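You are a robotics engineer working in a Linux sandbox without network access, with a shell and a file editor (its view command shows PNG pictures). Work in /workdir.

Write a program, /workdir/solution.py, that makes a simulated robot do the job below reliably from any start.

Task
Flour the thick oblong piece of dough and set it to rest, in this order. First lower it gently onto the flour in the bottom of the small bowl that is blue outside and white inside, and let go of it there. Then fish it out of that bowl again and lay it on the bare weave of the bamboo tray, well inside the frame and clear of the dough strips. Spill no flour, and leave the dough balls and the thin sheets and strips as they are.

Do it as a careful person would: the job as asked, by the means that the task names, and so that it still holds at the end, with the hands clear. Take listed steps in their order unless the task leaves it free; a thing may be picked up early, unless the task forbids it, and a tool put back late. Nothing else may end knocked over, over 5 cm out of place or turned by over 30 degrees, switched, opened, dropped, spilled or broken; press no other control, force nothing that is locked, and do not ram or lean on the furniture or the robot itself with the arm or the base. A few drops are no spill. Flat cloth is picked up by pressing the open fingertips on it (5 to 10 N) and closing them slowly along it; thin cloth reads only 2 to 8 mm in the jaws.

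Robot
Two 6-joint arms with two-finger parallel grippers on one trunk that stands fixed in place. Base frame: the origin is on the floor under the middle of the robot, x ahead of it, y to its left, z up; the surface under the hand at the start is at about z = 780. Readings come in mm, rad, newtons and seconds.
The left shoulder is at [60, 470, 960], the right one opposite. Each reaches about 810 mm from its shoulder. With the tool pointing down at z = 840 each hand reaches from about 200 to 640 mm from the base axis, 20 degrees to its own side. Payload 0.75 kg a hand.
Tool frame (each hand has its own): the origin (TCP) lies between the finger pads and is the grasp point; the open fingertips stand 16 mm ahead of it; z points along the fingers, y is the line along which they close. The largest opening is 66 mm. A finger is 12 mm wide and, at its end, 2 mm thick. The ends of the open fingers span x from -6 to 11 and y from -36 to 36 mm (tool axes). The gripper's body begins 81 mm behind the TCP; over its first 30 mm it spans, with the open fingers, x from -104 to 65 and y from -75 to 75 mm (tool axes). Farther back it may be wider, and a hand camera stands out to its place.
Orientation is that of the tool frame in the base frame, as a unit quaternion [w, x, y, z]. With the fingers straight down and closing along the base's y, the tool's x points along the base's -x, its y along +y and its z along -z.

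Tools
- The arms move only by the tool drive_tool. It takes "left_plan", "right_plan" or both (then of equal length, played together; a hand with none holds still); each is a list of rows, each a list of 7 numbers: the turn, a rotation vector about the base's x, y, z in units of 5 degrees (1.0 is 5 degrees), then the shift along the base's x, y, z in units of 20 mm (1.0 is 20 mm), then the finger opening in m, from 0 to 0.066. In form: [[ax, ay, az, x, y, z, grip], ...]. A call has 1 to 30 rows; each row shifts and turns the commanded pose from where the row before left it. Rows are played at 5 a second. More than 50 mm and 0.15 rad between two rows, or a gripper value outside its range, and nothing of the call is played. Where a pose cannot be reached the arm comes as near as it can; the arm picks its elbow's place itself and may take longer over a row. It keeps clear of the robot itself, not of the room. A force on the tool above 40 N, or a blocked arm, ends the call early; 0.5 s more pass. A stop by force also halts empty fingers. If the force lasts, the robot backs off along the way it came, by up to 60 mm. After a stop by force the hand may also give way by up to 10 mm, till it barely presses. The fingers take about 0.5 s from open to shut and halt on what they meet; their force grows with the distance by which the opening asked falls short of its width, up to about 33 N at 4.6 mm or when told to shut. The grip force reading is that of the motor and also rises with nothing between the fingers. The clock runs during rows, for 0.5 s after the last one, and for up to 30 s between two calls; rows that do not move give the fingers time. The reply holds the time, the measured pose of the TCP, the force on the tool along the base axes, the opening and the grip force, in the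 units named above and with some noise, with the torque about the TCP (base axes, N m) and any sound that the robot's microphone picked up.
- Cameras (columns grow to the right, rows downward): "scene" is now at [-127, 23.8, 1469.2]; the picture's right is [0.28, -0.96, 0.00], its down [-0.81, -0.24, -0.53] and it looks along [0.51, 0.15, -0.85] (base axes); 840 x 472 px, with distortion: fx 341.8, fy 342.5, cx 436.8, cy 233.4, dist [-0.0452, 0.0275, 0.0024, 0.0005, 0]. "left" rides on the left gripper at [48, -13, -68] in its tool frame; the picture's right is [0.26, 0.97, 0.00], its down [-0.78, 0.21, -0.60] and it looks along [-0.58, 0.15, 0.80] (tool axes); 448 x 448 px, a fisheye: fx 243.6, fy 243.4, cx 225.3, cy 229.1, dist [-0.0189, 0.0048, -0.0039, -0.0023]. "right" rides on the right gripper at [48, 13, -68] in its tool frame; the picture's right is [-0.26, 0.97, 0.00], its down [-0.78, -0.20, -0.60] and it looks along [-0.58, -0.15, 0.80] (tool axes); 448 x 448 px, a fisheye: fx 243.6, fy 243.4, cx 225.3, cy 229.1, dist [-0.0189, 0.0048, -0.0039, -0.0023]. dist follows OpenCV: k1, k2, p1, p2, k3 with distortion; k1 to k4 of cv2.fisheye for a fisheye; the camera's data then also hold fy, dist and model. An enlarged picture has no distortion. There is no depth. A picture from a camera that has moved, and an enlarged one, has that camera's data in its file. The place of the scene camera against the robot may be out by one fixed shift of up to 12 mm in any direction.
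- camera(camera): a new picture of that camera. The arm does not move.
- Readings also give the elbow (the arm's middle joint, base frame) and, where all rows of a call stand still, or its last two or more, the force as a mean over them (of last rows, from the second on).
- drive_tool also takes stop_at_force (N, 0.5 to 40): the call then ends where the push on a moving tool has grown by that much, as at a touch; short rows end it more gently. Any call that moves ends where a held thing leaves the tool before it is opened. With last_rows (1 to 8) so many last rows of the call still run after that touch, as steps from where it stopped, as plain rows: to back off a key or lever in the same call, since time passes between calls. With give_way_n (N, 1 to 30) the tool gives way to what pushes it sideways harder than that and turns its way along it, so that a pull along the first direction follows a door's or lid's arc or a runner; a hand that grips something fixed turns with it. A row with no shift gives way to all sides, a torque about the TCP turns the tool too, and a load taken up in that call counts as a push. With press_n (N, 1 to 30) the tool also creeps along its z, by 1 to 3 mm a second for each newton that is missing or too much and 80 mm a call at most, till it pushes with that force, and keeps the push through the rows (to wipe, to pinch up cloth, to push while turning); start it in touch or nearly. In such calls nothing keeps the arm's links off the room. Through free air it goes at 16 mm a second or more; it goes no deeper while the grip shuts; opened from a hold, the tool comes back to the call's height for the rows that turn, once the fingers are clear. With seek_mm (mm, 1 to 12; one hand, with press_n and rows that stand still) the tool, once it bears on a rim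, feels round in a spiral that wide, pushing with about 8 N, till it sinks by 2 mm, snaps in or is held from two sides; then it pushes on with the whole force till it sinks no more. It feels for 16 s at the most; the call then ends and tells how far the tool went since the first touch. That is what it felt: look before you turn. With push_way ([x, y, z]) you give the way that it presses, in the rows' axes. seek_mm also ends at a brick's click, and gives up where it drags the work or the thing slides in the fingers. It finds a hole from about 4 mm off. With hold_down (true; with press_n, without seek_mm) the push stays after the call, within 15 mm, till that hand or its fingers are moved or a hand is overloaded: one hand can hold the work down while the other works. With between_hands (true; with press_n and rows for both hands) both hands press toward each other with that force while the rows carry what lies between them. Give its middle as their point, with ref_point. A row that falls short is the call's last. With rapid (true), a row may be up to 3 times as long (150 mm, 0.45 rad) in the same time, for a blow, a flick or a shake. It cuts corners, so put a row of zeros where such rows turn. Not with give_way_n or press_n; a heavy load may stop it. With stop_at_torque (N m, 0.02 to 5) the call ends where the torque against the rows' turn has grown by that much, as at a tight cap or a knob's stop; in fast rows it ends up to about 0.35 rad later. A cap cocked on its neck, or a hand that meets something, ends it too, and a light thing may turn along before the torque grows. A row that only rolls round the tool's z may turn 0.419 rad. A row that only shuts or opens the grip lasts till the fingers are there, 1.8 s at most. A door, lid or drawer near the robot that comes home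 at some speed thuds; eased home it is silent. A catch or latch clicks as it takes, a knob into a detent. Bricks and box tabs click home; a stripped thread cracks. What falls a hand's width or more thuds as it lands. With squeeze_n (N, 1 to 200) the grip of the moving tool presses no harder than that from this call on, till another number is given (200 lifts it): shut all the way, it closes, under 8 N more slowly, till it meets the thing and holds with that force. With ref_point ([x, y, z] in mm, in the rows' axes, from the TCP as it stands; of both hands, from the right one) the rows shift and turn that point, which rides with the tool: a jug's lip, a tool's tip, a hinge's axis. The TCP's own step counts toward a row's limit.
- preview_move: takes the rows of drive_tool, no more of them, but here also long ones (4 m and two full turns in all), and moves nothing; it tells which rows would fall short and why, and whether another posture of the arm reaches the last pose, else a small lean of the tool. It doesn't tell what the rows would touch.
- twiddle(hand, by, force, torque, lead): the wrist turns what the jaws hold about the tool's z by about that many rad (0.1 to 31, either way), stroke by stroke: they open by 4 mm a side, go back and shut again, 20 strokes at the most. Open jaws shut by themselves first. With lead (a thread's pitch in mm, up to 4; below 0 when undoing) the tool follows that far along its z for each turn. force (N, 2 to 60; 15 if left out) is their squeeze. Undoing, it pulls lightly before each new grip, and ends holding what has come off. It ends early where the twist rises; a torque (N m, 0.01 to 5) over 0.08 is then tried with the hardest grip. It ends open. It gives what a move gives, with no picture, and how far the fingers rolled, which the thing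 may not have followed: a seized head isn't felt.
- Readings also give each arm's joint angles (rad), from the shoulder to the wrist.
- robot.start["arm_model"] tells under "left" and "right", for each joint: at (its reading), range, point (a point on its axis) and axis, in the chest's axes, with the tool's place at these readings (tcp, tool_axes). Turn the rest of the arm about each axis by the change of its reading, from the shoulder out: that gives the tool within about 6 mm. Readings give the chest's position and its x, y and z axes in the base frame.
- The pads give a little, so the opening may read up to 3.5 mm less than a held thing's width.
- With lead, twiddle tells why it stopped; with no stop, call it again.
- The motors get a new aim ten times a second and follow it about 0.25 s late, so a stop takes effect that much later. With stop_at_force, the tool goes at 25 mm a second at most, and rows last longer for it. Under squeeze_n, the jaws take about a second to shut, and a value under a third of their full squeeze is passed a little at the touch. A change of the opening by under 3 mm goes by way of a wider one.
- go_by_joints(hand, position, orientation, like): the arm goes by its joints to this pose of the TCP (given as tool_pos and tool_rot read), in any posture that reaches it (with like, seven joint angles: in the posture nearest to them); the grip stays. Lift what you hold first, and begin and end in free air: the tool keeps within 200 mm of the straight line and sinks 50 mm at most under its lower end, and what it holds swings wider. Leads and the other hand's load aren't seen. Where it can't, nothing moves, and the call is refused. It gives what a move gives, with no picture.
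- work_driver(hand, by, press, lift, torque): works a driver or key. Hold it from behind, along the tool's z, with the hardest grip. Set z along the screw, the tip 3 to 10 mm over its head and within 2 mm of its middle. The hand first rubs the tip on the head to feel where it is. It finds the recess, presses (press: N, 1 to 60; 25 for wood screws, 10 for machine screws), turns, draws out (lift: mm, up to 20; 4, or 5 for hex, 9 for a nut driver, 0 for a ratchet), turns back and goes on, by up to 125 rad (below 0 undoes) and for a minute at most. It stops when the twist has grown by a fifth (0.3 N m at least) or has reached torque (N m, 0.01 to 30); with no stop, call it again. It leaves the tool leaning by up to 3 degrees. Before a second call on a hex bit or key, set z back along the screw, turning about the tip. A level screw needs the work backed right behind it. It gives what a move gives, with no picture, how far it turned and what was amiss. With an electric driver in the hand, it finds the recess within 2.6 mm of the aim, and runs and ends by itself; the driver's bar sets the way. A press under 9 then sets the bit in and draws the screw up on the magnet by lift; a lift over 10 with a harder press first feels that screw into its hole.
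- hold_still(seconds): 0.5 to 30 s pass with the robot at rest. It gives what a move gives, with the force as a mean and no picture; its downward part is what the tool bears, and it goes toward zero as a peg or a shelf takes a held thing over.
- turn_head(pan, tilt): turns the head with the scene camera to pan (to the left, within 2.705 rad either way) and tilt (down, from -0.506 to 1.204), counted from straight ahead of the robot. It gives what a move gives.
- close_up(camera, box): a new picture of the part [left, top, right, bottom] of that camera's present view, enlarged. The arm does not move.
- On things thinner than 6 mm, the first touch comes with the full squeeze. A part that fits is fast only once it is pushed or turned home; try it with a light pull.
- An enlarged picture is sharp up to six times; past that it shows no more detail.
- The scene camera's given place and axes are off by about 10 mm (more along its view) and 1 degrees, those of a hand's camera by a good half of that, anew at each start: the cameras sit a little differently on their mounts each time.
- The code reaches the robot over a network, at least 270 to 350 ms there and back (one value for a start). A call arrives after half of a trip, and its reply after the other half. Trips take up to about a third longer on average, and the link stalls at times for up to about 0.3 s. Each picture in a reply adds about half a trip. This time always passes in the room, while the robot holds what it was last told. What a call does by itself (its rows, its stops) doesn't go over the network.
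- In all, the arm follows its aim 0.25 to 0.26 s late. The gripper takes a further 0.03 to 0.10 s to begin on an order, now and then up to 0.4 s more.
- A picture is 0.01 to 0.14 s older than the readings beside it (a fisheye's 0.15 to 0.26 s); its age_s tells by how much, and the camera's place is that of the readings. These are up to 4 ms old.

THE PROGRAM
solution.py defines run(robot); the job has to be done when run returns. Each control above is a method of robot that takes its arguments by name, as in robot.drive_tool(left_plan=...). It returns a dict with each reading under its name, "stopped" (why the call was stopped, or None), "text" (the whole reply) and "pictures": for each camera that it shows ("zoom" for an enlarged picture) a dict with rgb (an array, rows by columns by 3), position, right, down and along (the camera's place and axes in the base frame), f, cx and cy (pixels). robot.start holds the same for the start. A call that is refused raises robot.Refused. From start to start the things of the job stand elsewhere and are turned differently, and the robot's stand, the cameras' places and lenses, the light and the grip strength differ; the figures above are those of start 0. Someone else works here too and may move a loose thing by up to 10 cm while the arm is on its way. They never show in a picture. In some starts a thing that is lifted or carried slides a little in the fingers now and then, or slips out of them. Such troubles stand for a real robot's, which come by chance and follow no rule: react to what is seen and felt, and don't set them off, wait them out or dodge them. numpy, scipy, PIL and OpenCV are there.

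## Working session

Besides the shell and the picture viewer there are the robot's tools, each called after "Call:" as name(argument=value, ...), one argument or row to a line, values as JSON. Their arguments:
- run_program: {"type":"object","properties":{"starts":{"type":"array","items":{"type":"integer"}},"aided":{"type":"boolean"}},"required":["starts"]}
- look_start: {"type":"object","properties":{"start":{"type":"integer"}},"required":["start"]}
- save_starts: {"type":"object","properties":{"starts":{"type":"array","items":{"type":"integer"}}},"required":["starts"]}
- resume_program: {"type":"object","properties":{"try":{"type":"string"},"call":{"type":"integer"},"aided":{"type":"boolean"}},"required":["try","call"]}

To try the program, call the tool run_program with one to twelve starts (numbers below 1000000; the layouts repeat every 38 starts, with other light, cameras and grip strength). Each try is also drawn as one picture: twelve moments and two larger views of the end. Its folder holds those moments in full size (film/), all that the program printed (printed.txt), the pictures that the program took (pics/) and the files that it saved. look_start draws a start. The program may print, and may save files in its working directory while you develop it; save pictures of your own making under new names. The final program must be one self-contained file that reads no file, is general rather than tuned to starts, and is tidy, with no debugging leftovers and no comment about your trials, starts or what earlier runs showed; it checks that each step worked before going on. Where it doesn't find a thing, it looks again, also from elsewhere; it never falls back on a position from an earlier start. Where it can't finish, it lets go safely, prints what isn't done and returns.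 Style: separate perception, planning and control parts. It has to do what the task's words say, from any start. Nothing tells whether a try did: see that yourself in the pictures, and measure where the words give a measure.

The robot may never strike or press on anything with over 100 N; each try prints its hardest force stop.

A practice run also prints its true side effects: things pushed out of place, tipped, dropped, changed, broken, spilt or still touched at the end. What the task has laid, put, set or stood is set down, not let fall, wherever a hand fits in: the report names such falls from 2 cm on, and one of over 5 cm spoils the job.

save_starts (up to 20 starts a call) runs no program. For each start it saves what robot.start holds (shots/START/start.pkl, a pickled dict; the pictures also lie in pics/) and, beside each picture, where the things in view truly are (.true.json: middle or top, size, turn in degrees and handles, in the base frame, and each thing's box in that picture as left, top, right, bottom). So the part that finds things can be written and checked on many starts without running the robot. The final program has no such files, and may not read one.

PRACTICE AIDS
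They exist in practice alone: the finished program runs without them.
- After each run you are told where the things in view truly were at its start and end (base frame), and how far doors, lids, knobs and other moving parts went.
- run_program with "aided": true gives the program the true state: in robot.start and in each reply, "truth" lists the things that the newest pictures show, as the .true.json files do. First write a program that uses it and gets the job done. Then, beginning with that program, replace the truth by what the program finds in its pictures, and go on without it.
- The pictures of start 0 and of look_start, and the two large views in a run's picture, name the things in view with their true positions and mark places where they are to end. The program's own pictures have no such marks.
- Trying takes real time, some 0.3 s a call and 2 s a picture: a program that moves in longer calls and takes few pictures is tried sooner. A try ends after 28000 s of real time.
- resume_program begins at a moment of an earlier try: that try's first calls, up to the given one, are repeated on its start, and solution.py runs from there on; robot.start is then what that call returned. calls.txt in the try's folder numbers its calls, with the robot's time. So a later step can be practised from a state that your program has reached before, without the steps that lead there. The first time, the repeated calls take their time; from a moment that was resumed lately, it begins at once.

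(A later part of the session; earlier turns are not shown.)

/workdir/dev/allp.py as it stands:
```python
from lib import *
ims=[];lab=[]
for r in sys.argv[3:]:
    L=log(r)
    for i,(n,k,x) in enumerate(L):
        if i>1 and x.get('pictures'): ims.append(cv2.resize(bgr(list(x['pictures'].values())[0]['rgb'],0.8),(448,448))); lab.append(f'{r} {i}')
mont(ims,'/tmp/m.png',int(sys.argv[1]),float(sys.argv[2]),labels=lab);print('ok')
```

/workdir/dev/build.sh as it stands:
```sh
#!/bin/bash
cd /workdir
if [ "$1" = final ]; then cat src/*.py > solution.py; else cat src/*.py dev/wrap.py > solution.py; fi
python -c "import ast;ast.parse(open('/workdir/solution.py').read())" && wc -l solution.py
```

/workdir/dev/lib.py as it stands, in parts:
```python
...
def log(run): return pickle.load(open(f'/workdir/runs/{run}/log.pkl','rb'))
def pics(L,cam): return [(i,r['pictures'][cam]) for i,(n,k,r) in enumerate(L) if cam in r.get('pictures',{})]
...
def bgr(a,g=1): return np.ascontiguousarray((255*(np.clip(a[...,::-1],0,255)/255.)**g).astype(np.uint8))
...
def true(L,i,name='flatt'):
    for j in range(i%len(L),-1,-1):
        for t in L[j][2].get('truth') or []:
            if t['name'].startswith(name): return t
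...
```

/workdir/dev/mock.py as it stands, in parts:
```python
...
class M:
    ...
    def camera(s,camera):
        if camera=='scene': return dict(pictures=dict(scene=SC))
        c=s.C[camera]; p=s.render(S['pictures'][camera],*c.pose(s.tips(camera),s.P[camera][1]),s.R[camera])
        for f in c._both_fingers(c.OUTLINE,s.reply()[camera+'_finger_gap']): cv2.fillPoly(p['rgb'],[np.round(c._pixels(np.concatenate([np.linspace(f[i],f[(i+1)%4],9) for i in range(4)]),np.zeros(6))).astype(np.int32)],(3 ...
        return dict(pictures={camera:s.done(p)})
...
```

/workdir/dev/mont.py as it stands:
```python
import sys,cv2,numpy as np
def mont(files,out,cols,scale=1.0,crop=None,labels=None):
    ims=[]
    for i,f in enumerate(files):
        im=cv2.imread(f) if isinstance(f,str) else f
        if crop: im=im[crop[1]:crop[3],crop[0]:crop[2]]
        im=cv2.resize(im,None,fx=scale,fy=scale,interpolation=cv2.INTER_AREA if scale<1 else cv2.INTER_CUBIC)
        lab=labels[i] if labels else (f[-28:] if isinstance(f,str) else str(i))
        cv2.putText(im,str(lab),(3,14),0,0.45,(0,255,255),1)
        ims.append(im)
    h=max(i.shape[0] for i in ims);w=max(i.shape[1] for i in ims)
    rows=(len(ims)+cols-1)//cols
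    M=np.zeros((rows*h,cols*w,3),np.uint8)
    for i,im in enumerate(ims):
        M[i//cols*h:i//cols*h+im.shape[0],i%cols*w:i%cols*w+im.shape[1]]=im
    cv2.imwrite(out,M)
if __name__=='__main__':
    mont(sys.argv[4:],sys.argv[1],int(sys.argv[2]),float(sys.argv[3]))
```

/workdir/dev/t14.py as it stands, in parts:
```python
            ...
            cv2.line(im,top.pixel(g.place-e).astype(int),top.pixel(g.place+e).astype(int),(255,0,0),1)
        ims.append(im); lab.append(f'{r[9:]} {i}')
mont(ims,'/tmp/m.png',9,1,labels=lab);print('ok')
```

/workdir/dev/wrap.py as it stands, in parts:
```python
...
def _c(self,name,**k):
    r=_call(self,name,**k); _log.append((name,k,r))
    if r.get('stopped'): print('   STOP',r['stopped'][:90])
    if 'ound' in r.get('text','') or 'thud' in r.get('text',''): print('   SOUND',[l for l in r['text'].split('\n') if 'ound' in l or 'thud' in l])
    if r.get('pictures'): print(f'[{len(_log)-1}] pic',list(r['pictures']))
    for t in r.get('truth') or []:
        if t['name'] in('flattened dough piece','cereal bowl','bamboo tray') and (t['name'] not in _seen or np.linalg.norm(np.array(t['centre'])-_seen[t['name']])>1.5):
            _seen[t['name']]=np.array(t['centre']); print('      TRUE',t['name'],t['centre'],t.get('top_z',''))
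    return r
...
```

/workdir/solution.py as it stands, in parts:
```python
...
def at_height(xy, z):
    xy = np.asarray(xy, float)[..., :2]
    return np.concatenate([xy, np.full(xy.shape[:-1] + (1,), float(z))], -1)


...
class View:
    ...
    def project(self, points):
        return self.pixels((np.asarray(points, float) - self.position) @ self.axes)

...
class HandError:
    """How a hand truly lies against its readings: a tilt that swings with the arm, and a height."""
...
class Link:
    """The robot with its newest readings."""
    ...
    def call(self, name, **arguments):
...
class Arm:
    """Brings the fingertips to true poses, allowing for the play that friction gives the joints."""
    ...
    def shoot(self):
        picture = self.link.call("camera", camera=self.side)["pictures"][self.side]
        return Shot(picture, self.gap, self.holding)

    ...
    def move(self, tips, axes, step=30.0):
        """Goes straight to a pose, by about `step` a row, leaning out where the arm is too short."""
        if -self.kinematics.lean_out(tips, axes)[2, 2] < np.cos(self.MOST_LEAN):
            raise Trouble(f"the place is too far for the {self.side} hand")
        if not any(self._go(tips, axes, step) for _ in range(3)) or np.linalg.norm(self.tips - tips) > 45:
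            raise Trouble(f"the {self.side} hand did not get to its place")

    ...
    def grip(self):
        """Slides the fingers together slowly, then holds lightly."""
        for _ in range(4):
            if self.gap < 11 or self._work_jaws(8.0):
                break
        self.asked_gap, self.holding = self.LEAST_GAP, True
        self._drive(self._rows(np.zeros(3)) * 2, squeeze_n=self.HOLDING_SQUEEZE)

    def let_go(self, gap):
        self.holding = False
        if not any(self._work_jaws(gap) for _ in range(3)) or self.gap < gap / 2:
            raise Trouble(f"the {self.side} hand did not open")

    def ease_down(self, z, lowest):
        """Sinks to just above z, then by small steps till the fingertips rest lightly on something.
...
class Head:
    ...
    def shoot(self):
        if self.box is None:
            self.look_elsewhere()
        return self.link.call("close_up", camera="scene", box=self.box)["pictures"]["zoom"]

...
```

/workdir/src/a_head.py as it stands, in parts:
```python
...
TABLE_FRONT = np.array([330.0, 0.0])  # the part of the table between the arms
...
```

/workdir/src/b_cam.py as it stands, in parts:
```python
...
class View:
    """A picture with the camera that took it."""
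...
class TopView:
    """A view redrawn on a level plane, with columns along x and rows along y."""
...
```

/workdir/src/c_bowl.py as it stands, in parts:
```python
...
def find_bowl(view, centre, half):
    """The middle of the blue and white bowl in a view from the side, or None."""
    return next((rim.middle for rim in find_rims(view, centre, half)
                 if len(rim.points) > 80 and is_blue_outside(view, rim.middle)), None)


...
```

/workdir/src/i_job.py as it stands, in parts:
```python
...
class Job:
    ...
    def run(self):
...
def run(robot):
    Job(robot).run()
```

```bash
cd /workdir; f(){ grep -v '^$' runs/021_start$1/printed.txt | sed -n "$2" | grep -v 'pic\|site_at' | sed 's/flattened dough piece/D/; s/rot \[[^]]*\]//' | cut -c1-140; }; f 3 168,184p; echo; f 7 70,84p; f 7 101,124p; cd dev; cat > tops.py <<'E'
# tops.py cols run[:i,j] ...
from lib import *
ims=[];lab=[]
for a in sys.argv[2:]:
    r,_,ix=a.partition(':'); r=r.replace('s','_start'); ix=[int(v) for v in ix.split('-')] if ix else (0,9999)
    for i,t,k,res in pickle.load(open(f'/workdir/runs/{r}/tops.pkl','rb')):
        if not ix[0]<=i<=ix[1] or t['step']==2.0: continue
        im=bgr(t['rgb']*(0.6+0.4*t['seen'][...,None])); g=190/im.shape[0]; im=cv2.resize(im,(190,190),interpolation=cv2.INTER_AREA)
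        if res is not None: cv2.polylines(im,[((res-t['corner'])/t['step']*g).astype(np.int32)],True,(0,0,255))
        ims.append(im); lab.append(f'{r[9:]} {i}')
mont(ims,'/tmp/m.png',int(sys.argv[1]),1,labels=lab);print('ok',len(ims))
E
python tops.py 7 021s3:15-27 021s3:108-120 021s6:84-98 021s7:55-75
```

```text
    see_bowl [304.6 140.6]
      TRUE D [308.0, 140.0, 860.0] 890.0
[113] t187 l [305.1 140.7 857.1] err [ 0.5  0.  -0.9]  hd 130 lean 0 F [ 3. -2.  5.] gap 2.8 3.7
    see_bowl [305.  140.2]
      TRUE D [307.0, 139.0, 831.0] 861.0
[115] t190 l [304.5 139.7 827.7] err [-0.5 -0.5 -0.3]  hd 130 lean 0 F [ 3. -2.  5.] gap 2.8 3.8
      TRUE D [306.0, 141.0, 811.0] 839.0
[116] t191 l [303.6 141.  806.8] err [-1.4  0.9  0.8]  hd 130 lean 0 F [ 2. -3.  5.] gap 2.8 4.1
      TRUE D [307.0, 140.0, 803.0] 827.0
[117] t193 sink [12.8] [304.3 140.2 793.9] F [ 2. -3.  7.] gap 2.8 4.0
[118] t194 sink [2.] [304.2 140.2 792.8] F [ 2. -3.  8.] gap 2.8 3.7
[119] t195 sink [2.] [304.7 139.7 791.6] F [ 2. -2. 10.] gap 3.3 4.0
      TRUE D [307.0, 139.0, 801.0] 823.0
[120] t196 sink [2.] [304.8 139.4 789.6] F [ 3. -2. 10.] gap 2.8 4.4
      TRUE D [316.0, 147.0, 802.0] 821.0

[48] t76 r [297.9  67.5 869.4] err [-2.1 -0.9 -0.6]  hd -85 lean 3 F [2. 4. 5.] gap 3.6 3.9
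    see_bowl [300.1  68.1]
      TRUE D [303.0, 57.0, 858.0] 886.0
[50] t78 r [298.2  67.5 855.7] err [-2.  -0.7 -2.3]  hd -85 lean 3 F [3. 6. 5.] gap 3.6 4.2
    see_bowl [300.2  68.3]
      TRUE D [305.0, 54.0, 824.0] 852.0
[52] t81 r [299.4  63.4 820.9] err [-0.9 -4.9 -7.1]  hd -85 lean 0 F [ -6. -14.   2.] gap 3.6 3.5
      TRUE D [305.0, 57.0, 810.0] 837.0
[53] t83 r [299.5  67.  806.6] err [-0.7 -1.3  0.6]  hd -85 lean 1 F [-3. -5.  4.] gap 3.6 3.8
      TRUE D [305.0, 57.0, 803.0] 826.0
[54] t84 sink [12.6] [299.6  67.6 794.7] F [2. 8. 4.] gap 3.6 3.3
[55] t85 sink [2.] [299.5  67.5 792.6] F [1. 3. 5.] gap 3.6 3.6
      TRUE D [305.0, 57.0, 801.0] 822.0
[68] t111 l [284.6  64.8 873.4] err [ 0.1 -1.1  1.4]  hd 119 lean 0 F [-8. 13. -0.] gap 36.1 0.0
    fit_hand_error [ 4.1  2.1 -3. ] -0.6 bowl [295.7  47.3] misfit 0.43 mount [-6.5  4.5  3.4 -0.  -0.  -0.3]
    fit_hand_error [ 4.1  2.1 -3. ] -0.7 bowl [295.8  47.3] misfit 0.42 mount [-6.5  4.5  3.4 -0.  -0.  -0.3]
    fit_hand_error [ 4.1  2.1 -3. ] -0.7 bowl [295.8  47.3] misfit 0.42 mount [-6.5  4.5  3.4 -0.  -0.  -0.3]
[70] t116 l [287.1  62.4 894.2] err [ 2.6 -2.4  0.2]  hd 116 lean 5 F [ 1. -1. -8.] gap 36.1 0.1
[71] t118 l [298.1  68.3 902.5] err [-2.  -0.1 -1.5]  hd 94 lean 1 F [ 5. -9. -6.] gap 66.0 0.1
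    plan_grasp [290.2  44.4] yaw -89 w 20.0 mid [290.6  42.4] area 3776
[73] t121 l [291.2  44.6 875.7] err [1.  0.2 1.7]  hd 90 lean 0 F [-7. 14.  2.] gap 66.0 0.1
    plan_grasp [289.2  45.8] yaw -90 w 18.0 mid [289.8  44.2] area 3692
[75] t123 l [286.   47.6 838.9] err [-3.2  1.8 -1.1]  hd 90 lean 0 F [ 0. -2.  6.] gap 40.1 0.1
[76] t125 l [289.   46.7 805.1] err [-0.2  0.9  0.1]  hd 90 lean 0 F [ 0. -3.  6.] gap 40.1 0.1
[77] t127 sink [10.1] [289.3  46.9 794.5] F [ 2. -2.  5.] gap 40.1 0.1
[78] t128 sink [2.] [289.3  47.1 792.5] F [ 1. -3.  6.] gap 40.1 0.1
      TRUE D [297.0, 57.0, 802.0] 823.0
   STOP stopped in row 2 (left hand): the held thing left the tool; the commanded pose is now the 
      TRUE D [295.0, 56.0, 802.0] 824.0
[81] t134 grip [] [286.1  47.  790.2] F [ 2. -6.  0.] gap 3.3 4.6
      TRUE D [293.0, 55.0, 838.0] 861.0
[82] t137 l [283.3  45.8 827.9] err [-2.8 -1.2 -4.1]  hd 90 lean 1 F [ -1.  -1. -10.] gap 3.4 3.7
      TRUE D [294.0, 54.0, 883.0] 907.0
[83] t138 l [283.8  45.1 873.8] err [ 0.5 -0.7 -0.2]  hd 90 lean 1 F [ -1.  -1. -10.] gap 3.4 4.1
ok 14
```

View /tmp/m.png

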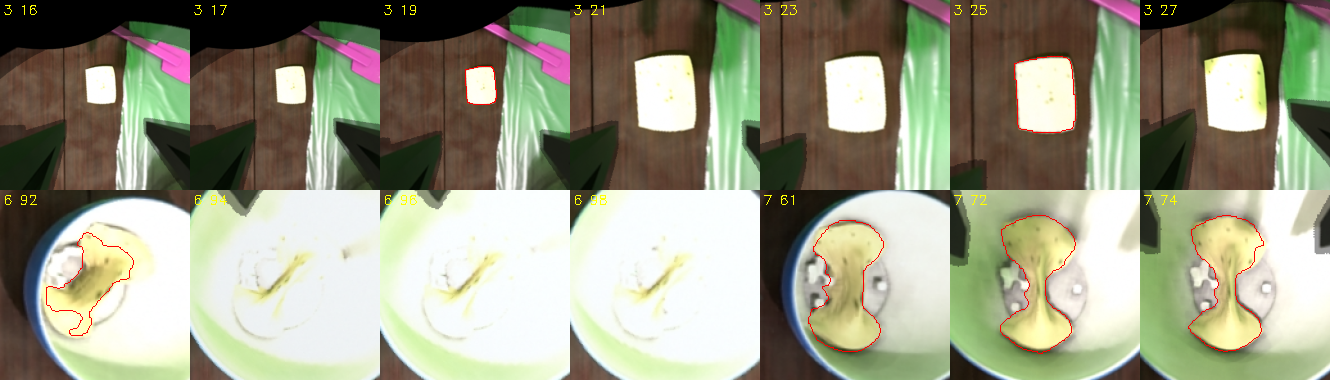

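```bash
cd /workdir; f(){ grep -v '^$' runs/021_start$1/printed.txt | sed -n "$2" | grep -v 'pic\|site_at' | sed 's/flattened dough piece/D/; s/rot \[[^]]*\]//' | cut -c1-140; }; f 3 184,190p; cd dev; python - <<'E'
from lib import *
ims=[];lab=[]
def crop(r,i,c,h,z):
    L=log(r); p=L[i][2]['pictures']['zoom']; ims.append(bgr(TopView(View(p),c,h,z,2*h/448).rgb,1.3)[:448,:448]); lab.append(f'{r} {i}')
def raw(r,i):
    L=log(r); ims.append(bgr(list(L[i][2]['pictures'].values())[0]['rgb'],1.3)); lab.append(f'{r} {i}')
Z=lambda r:[i for i,p in pics(log(r),'zoom')]
z=Z('021_start3'); print(z)
crop('021_start3',z[0],(306,158),80,790); crop('021_start3',[i for i in z if i>120][0],(306,158),80,790); crop('021_start3',z[-1],(380,158),250,780); raw('021_start3',[i for i,p in pics(log('021_start3'),'left') if i>122][0])
z=Z('021_start7'); crop('021_start7',z[0],(304,57),80,790); crop('021_start7',z[-1],(304,57),80,790); crop('021_start7',z[-1],(642,533),110,790); raw('021_start6',[i for i,p in pics(log('021_start6'),'left') if i<90][-1])
mont(ims,'/tmp/m.png',4,0.75,labels=lab);print('ok')
E
```

```text
      TRUE D [316.0, 147.0, 802.0] 821.0
[121] t200 let_go [40.] [305.2 139.7 789.4] F [ 0.  2. -0.] gap 40.6 0.1
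[122] t203 l [306.9 137.2 875.9] err [ 1.7 -2.5  1.9]  hd 130 lean 0 F [ 0.  1. -9.] gap 40.5 0.1
[123] t204 l [306.2 137.6 907.3] err [-0.7  0.4 -0.7]  hd 130 lean 0 F [-0.  2. -9.] gap 40.5 0.1
[124] t207 l [ 301.8  555.9 1041.8] err [ 1.9 -4.2  1.8]  hd 179 lean 0 F [-10.  -3.  -8.] gap 40.5 0.0
[5, 33, 47, 77, 125, 133, 141, 149, 157, 165, 173, 181, 188, 196]
ok
```

View /tmp/m.png

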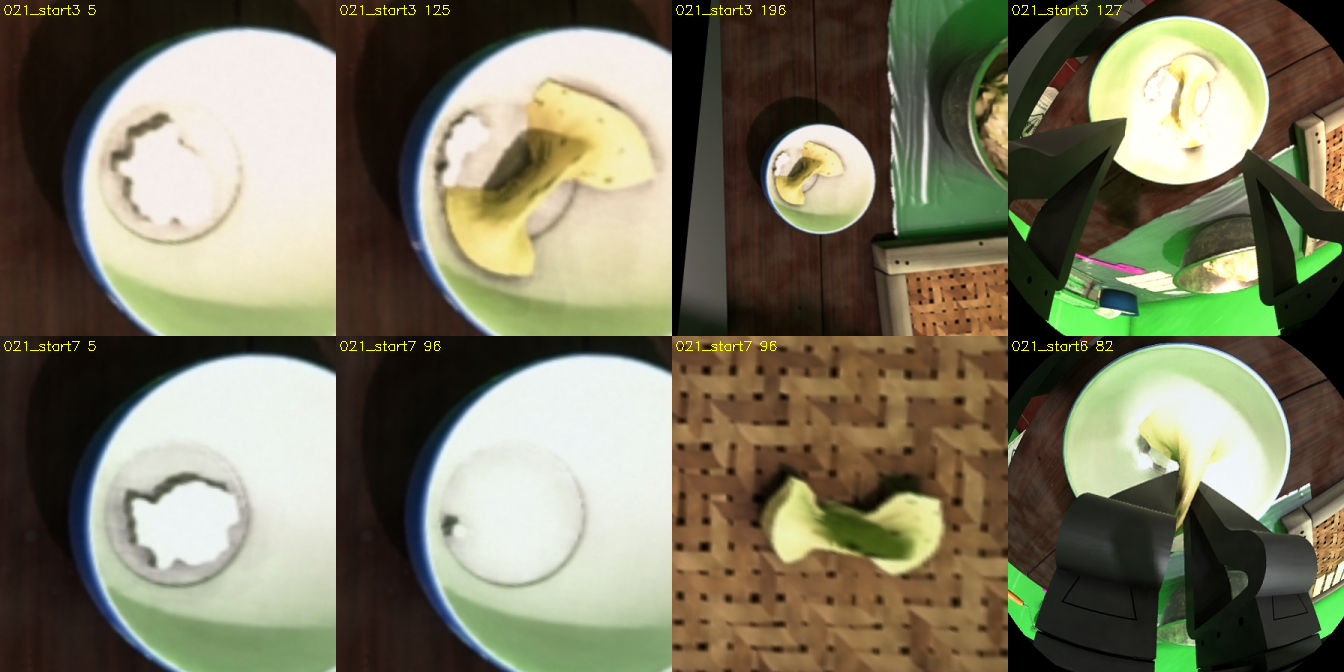

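```bash
cd /workdir/dev; cat > flour.py <<'E'
from lib import *
import re
ims=[];lab=[]
for a in sys.argv[1:]:
  for d in sorted(glob.glob(f'/workdir/runs/{a}*')):
    r=d.split('/')[-1]; L=log(r); Z=pics(L,'zoom')
    if true(L,-1)['centre'][0]<550: continue
    col=[]
    for i,p in (Z[0],Z[-1]):
        v=View(p); b=find_bowl(v,TABLE_FRONT,(300.,500.)); t=TopView(v,b,42,790,.6).rgb; col.append(bgr(t/np.percentile(t,99)*255,2.2))
    ims.append(np.vstack(col)); lab.append(r.replace('_start','s'))
    b=np.array(true(L,0,'cereal')['centre'][:2]); out=[]
    for l in open(d+'/printed.txt'):
        m=re.search(r'(grip|let_go) \[[^]]*\] \[([^]]*)\] F \[([^]]*)\]',l)
        if m:
            p=np.array(m[2].split(),float)
            if np.linalg.norm(p[:2]-b)<40: out.append(f'{m[1]} z {p[2]}')
    print(r,out)
mont(ims,'/tmp/m.png',10,1,labels=lab);print('ok')
E
python flour.py 016 019 021
```

```text
016_start14 ['let_go z 793.2', 'grip z 790.4']
016_start2 ['let_go z 789.6', 'grip z 788.5']
019_start0 ['let_go z 790.5', 'grip z 790.2']
019_start1 ['let_go z 790.9', 'grip z 789.8']
019_start8 ['let_go z 796.1', 'grip z 788.9']
021_start19 ['let_go z 788.3', 'grip z 789.6']
021_start4 ['let_go z 792.6', 'grip z 791.4']
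021_start5 ['let_go z 789.1', 'grip z 789.0']
021_start7 ['let_go z 790.5', 'grip z 790.2']
ok
```

View /tmp/m.png

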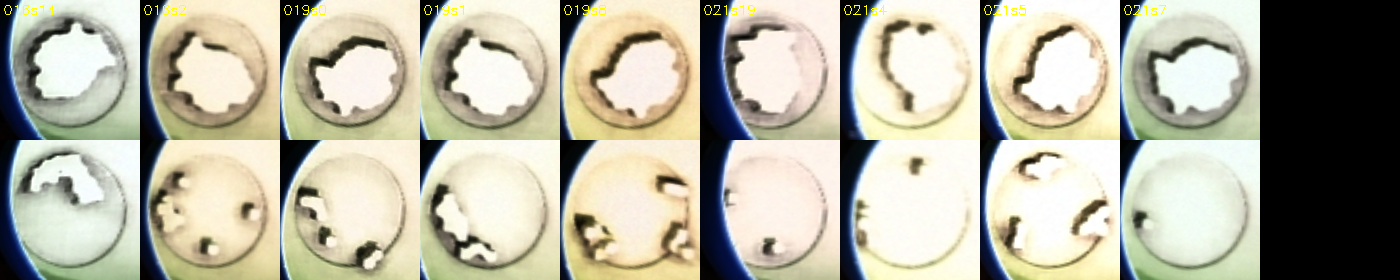

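```bash
cd /workdir && grep -m1 fit_hand runs/021_start7/printed.txt; grep 'grip' runs/021_start7/printed.txt | head -1; cat > dev/x9.py <<'E'

def _run(robot):
    link=Link(robot)
    pk={c:link.call('camera',camera=c)['pictures'][c] for c in('right','scene')}
    link.readings=dict(robot.start,pictures=pk,arm_model=AM)
    a=Arm(link,'right'); a.error=HandError(a.shoulder,ERR); a.camera.error=np.array(MNT); a.asked_gap=2.5; a.holding=True
    P,R=a.pose; u,v=View(pk['scene']).project(np.array([*BW,795.]))
    def zoom(): link.call('close_up',camera='scene',box=[int(u-32),int(v-32),int(u+32),int(v+32)])
    def show():
        a.move(at_height(P,830),R,7.); a.move(at_height(P,880),R,12.); a.move(at_height(P+(0,-130,0),885),R); zoom()
    def down(z):
        a.move(at_height(P,880),R); a.move(at_height(P,830),R,8.); a.move(at_height(P,808),R,5.); a.ease_down(z+1,z)
    a.move(at_height(P,830),R,7.); show()
    for z,g in PLAN:
        down(z)
        if g:
            a.let_go(g); a.move(at_height(P,840),R,5.); a.let_go(40); a.shoot(); a.move(at_height(P,812),R,5.); a.ease_down(801,801); a.grip()
        show()
E
cat > dev/mkx.py <<'E'
# mkx.py run call side xfile 'PLAN=...'
from lib import *
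import os
r,c,side,xf,extra=sys.argv[1:6]; L=log(r); d=[p['dbg'] for i,p in pics(L,side) if i<int(c) and 'dbg' in p][-1]
bw=find_bowl(View(L[5][2]['pictures']['zoom']),TABLE_FRONT,(300.,500.))
os.system('/workdir/dev/build.sh')
open('/workdir/solution.py','a').write(f"\nAM={L[0][2]['arm_model']!r}\nERR={d['err'].tolist()}\nMNT={d['mount'].tolist()}\nBW={bw.tolist()}\n{extra}\n"+open(xf).read())
E
cd dev; python mkx.py 021_start7 53 right x9.py 'PLAN=[(797,16),(793,16),(790,0),(790,40)]'
```

```text
    fit_hand_error [ 0.3  1.  -1. ] 1.7 bowl [301.4  66.4] misfit 0.36 mount [-7.8 -1.4  6.5 -0.3  0.3 -0.2]
[37] t60 grip [] [ 424.1 -156.7  781.6] F [1. 2. 1.] gap 4.0 11.4
1275 solution.py
```

Call:
resume_program(
  try="021_start7",
  call=53,
  aided=true,
)

```text
start 7: the program ran to its end; ended at 218 s after 84 calls; force stops 0; side effects: dough piece is still touched; something was spilt; picture: runs/022_start7/film.png
truly, at the start (base frame, mm): flattened dough piece middle [427.0, -165.0, 784.0]; cereal bowl middle [304.0, 57.0, 814.0], turned -105.0 degrees; bamboo tray middle [730.0, 473.0, 796.0], turned -90.0 degrees; floury dough bowl middle [608.0, 108.0, 827.0], turned -90.0 degrees; dough lump middle [616.0, 124.0, 827.0]; purple spatula middle [522.0, -246.0, 784.0], turned -151.0 degrees
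truly, at the end (base frame, mm): flattened dough piece middle [306.0, -70.0, 899.0]; cereal bowl middle [304.0, 57.0, 814.0], turned -104.0 degrees; bamboo tray middle [730.0, 473.0, 796.0], turned -90.0 degrees; purple spatula middle [522.0, -246.0, 784.0], turned -151.0 degrees; floury dough bowl middle [608.0, 108.0, 827.0], turned -90.0 degrees; dough lump middle [616.0, 124.0, 827.0]; dough sheet middle [676.0, -235.0, 782.0]; pasta machine crank middle [503.0, -445.0, 871.0], turned to -0.0 degrees (shut 0.0, open 360.0)
truly, parts that move: pasta machine crank turns from 0 (shut) to 360 (open) degrees: -0 at the start, -0 to -0 on the way, -0 at the end; right wide noodle roller turns from 0 (shut) to 360 (open) degrees: 0 at the start, 0 to 0 on the way, 0 at the end; right fine noodle roller turns from 0 (shut) to 360 (open) degrees: 0 at the start, 0 to 0 on the way, 0 at the end; plain roller turns from 0 (shut) to 360 (open) degrees: -0 at the start, -0 to -0 on the way, -0 at the end; thickness dial turns from 0 (shut) to 270 (open) degrees: 45 at the start, 45 to 45 on the way, 45 at the end
```

```bash
cd /workdir; cat > dev/lg.sh <<'E'
#!/bin/bash
grep -v '^$' /workdir/runs/$1/printed.txt | sed -n "${2:-p}" | grep -v 'pic\|site_at' | sed 's/flattened dough piece/D/; s/rot \[[^]]*\]//' | cut -c1-140
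E
chmod +x dev/lg.sh; dev/lg.sh 022_start7 | grep -B1 'let_go\|grip\|Error\|Troub' | grep -v '^--' | cut -c1-110; cd dev; python allp.py 4 0.7 022_start7
```

```text
      TRUE D [303.0, 55.0, 804.0] 827.0
[14] t103 let_go [16] [298.2  65.4 796.5] F [ 7. 16.  1.] gap 16.2 0.5
[15] t106 r [301.3  71.1 840.7] err [1.8 3.9 0.7]  hd -85 lean 2 F [ 8. 20. -5.] gap 16.2 0.0
[16] t108 let_go [40] [301.5  70.8 842.8] F [16. 35. -1.] gap 39.7 0.0
   STOP stopped in row 2 (right hand): the held thing left the tool; the commanded pose is now the
[24] t120 grip [] [298.7  66.7 795. ] F [-1. -3. -0.] gap 4.1 2.4
[35] t137 sink [2.] [299.1  64.6 793.3] F [3. 5. 5.] gap 3.9 3.0
[36] t139 let_go [16] [299.7  64.6 793. ] F [ 7. 14.  2.] gap 16.3 0.1
[37] t142 r [296.8  66.5 833.3] err [-2.8 -0.7 -6.7]  hd -85 lean 1 F [ 8. 17. -4.] gap 16.3 0.0
[38] t144 let_go [40] [296.4  66.7 836.2] F [15. 32. -1.] gap 40.2 0.0
[43] t150 sink [2.] [299.8  63.1 799.6] F [-1. -2.  5.] gap 40.2 0.1
[45] t155 grip [] [300.1  62.2 796. ] F [ -5. -12.   3.] gap 3.6 4.3
[69] t192 sink [2.] [299.3  64.6 790.3] F [4. 9. 8.] gap 3.5 4.1
[70] t195 let_go [40] [299.4  64.5 790.2] F [2. 2. 1.] gap 40.2 0.1
[71] t198 r [302.2  69.2 836.9] err [ 2.6  2.1 -3.1]  hd -85 lean 1 F [ 3.  7. -7.] gap 40.2 0.1
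[72] t199 let_go [40] [302.2  69.5 837.7] F [ 3.  9. -7.] gap 40.2 0.1
   STOP stopped in row 2 (right hand): the held thing left the tool; the commanded pose is now the
[80] t211 grip [] [296.4  64.2 795.2] F [-1. -1.  0.] gap 3.1 2.3
ok
```

```bash
cd /workdir; ls; ls dev src; wc -l src/*; ls -d */ | head -50
```

```text
dev
pics
runs
shots
solution.py
src
start0
dev:
allp.py
arm0.py
bp.py
build.sh
cams.py
e1.py
e2.py
e3.py
e4.py
ed.py
fc.py
flour.py
fr.py
geo.py
kin.py
lg.sh
lib.py
list.py
mkx.py
mock.py
mont.py
o1.py
rep.sh
sh.py
sq.py
t1.py
t10.py
t11.py
t12.py
t13.py
t14.py
t2.py
t3.py
t4.py
t5.py
t6.py
t7.py
t8.py
t9.py
tops.py
wrap.py
x1.py
x2.py
x3.py
x4.py
x5.py
x6.py
x7.py
x8.py
x9.py
x_base.py

src:
a_head.py
b_cam.py
c_bowl.py
d_dough.py
e_scene.py
f_plan.py
g_arm.py
h_skills.py
i_job.py
  132 src/a_head.py
  185 src/b_cam.py
   95 src/c_bowl.py
  120 src/d_dough.py
   27 src/e_scene.py
  124 src/f_plan.py
  244 src/g_arm.py
  165 src/h_skills.py
  124 src/i_job.py
 1216 total
dev/
pics/
runs/
shots/
src/
start0/
```

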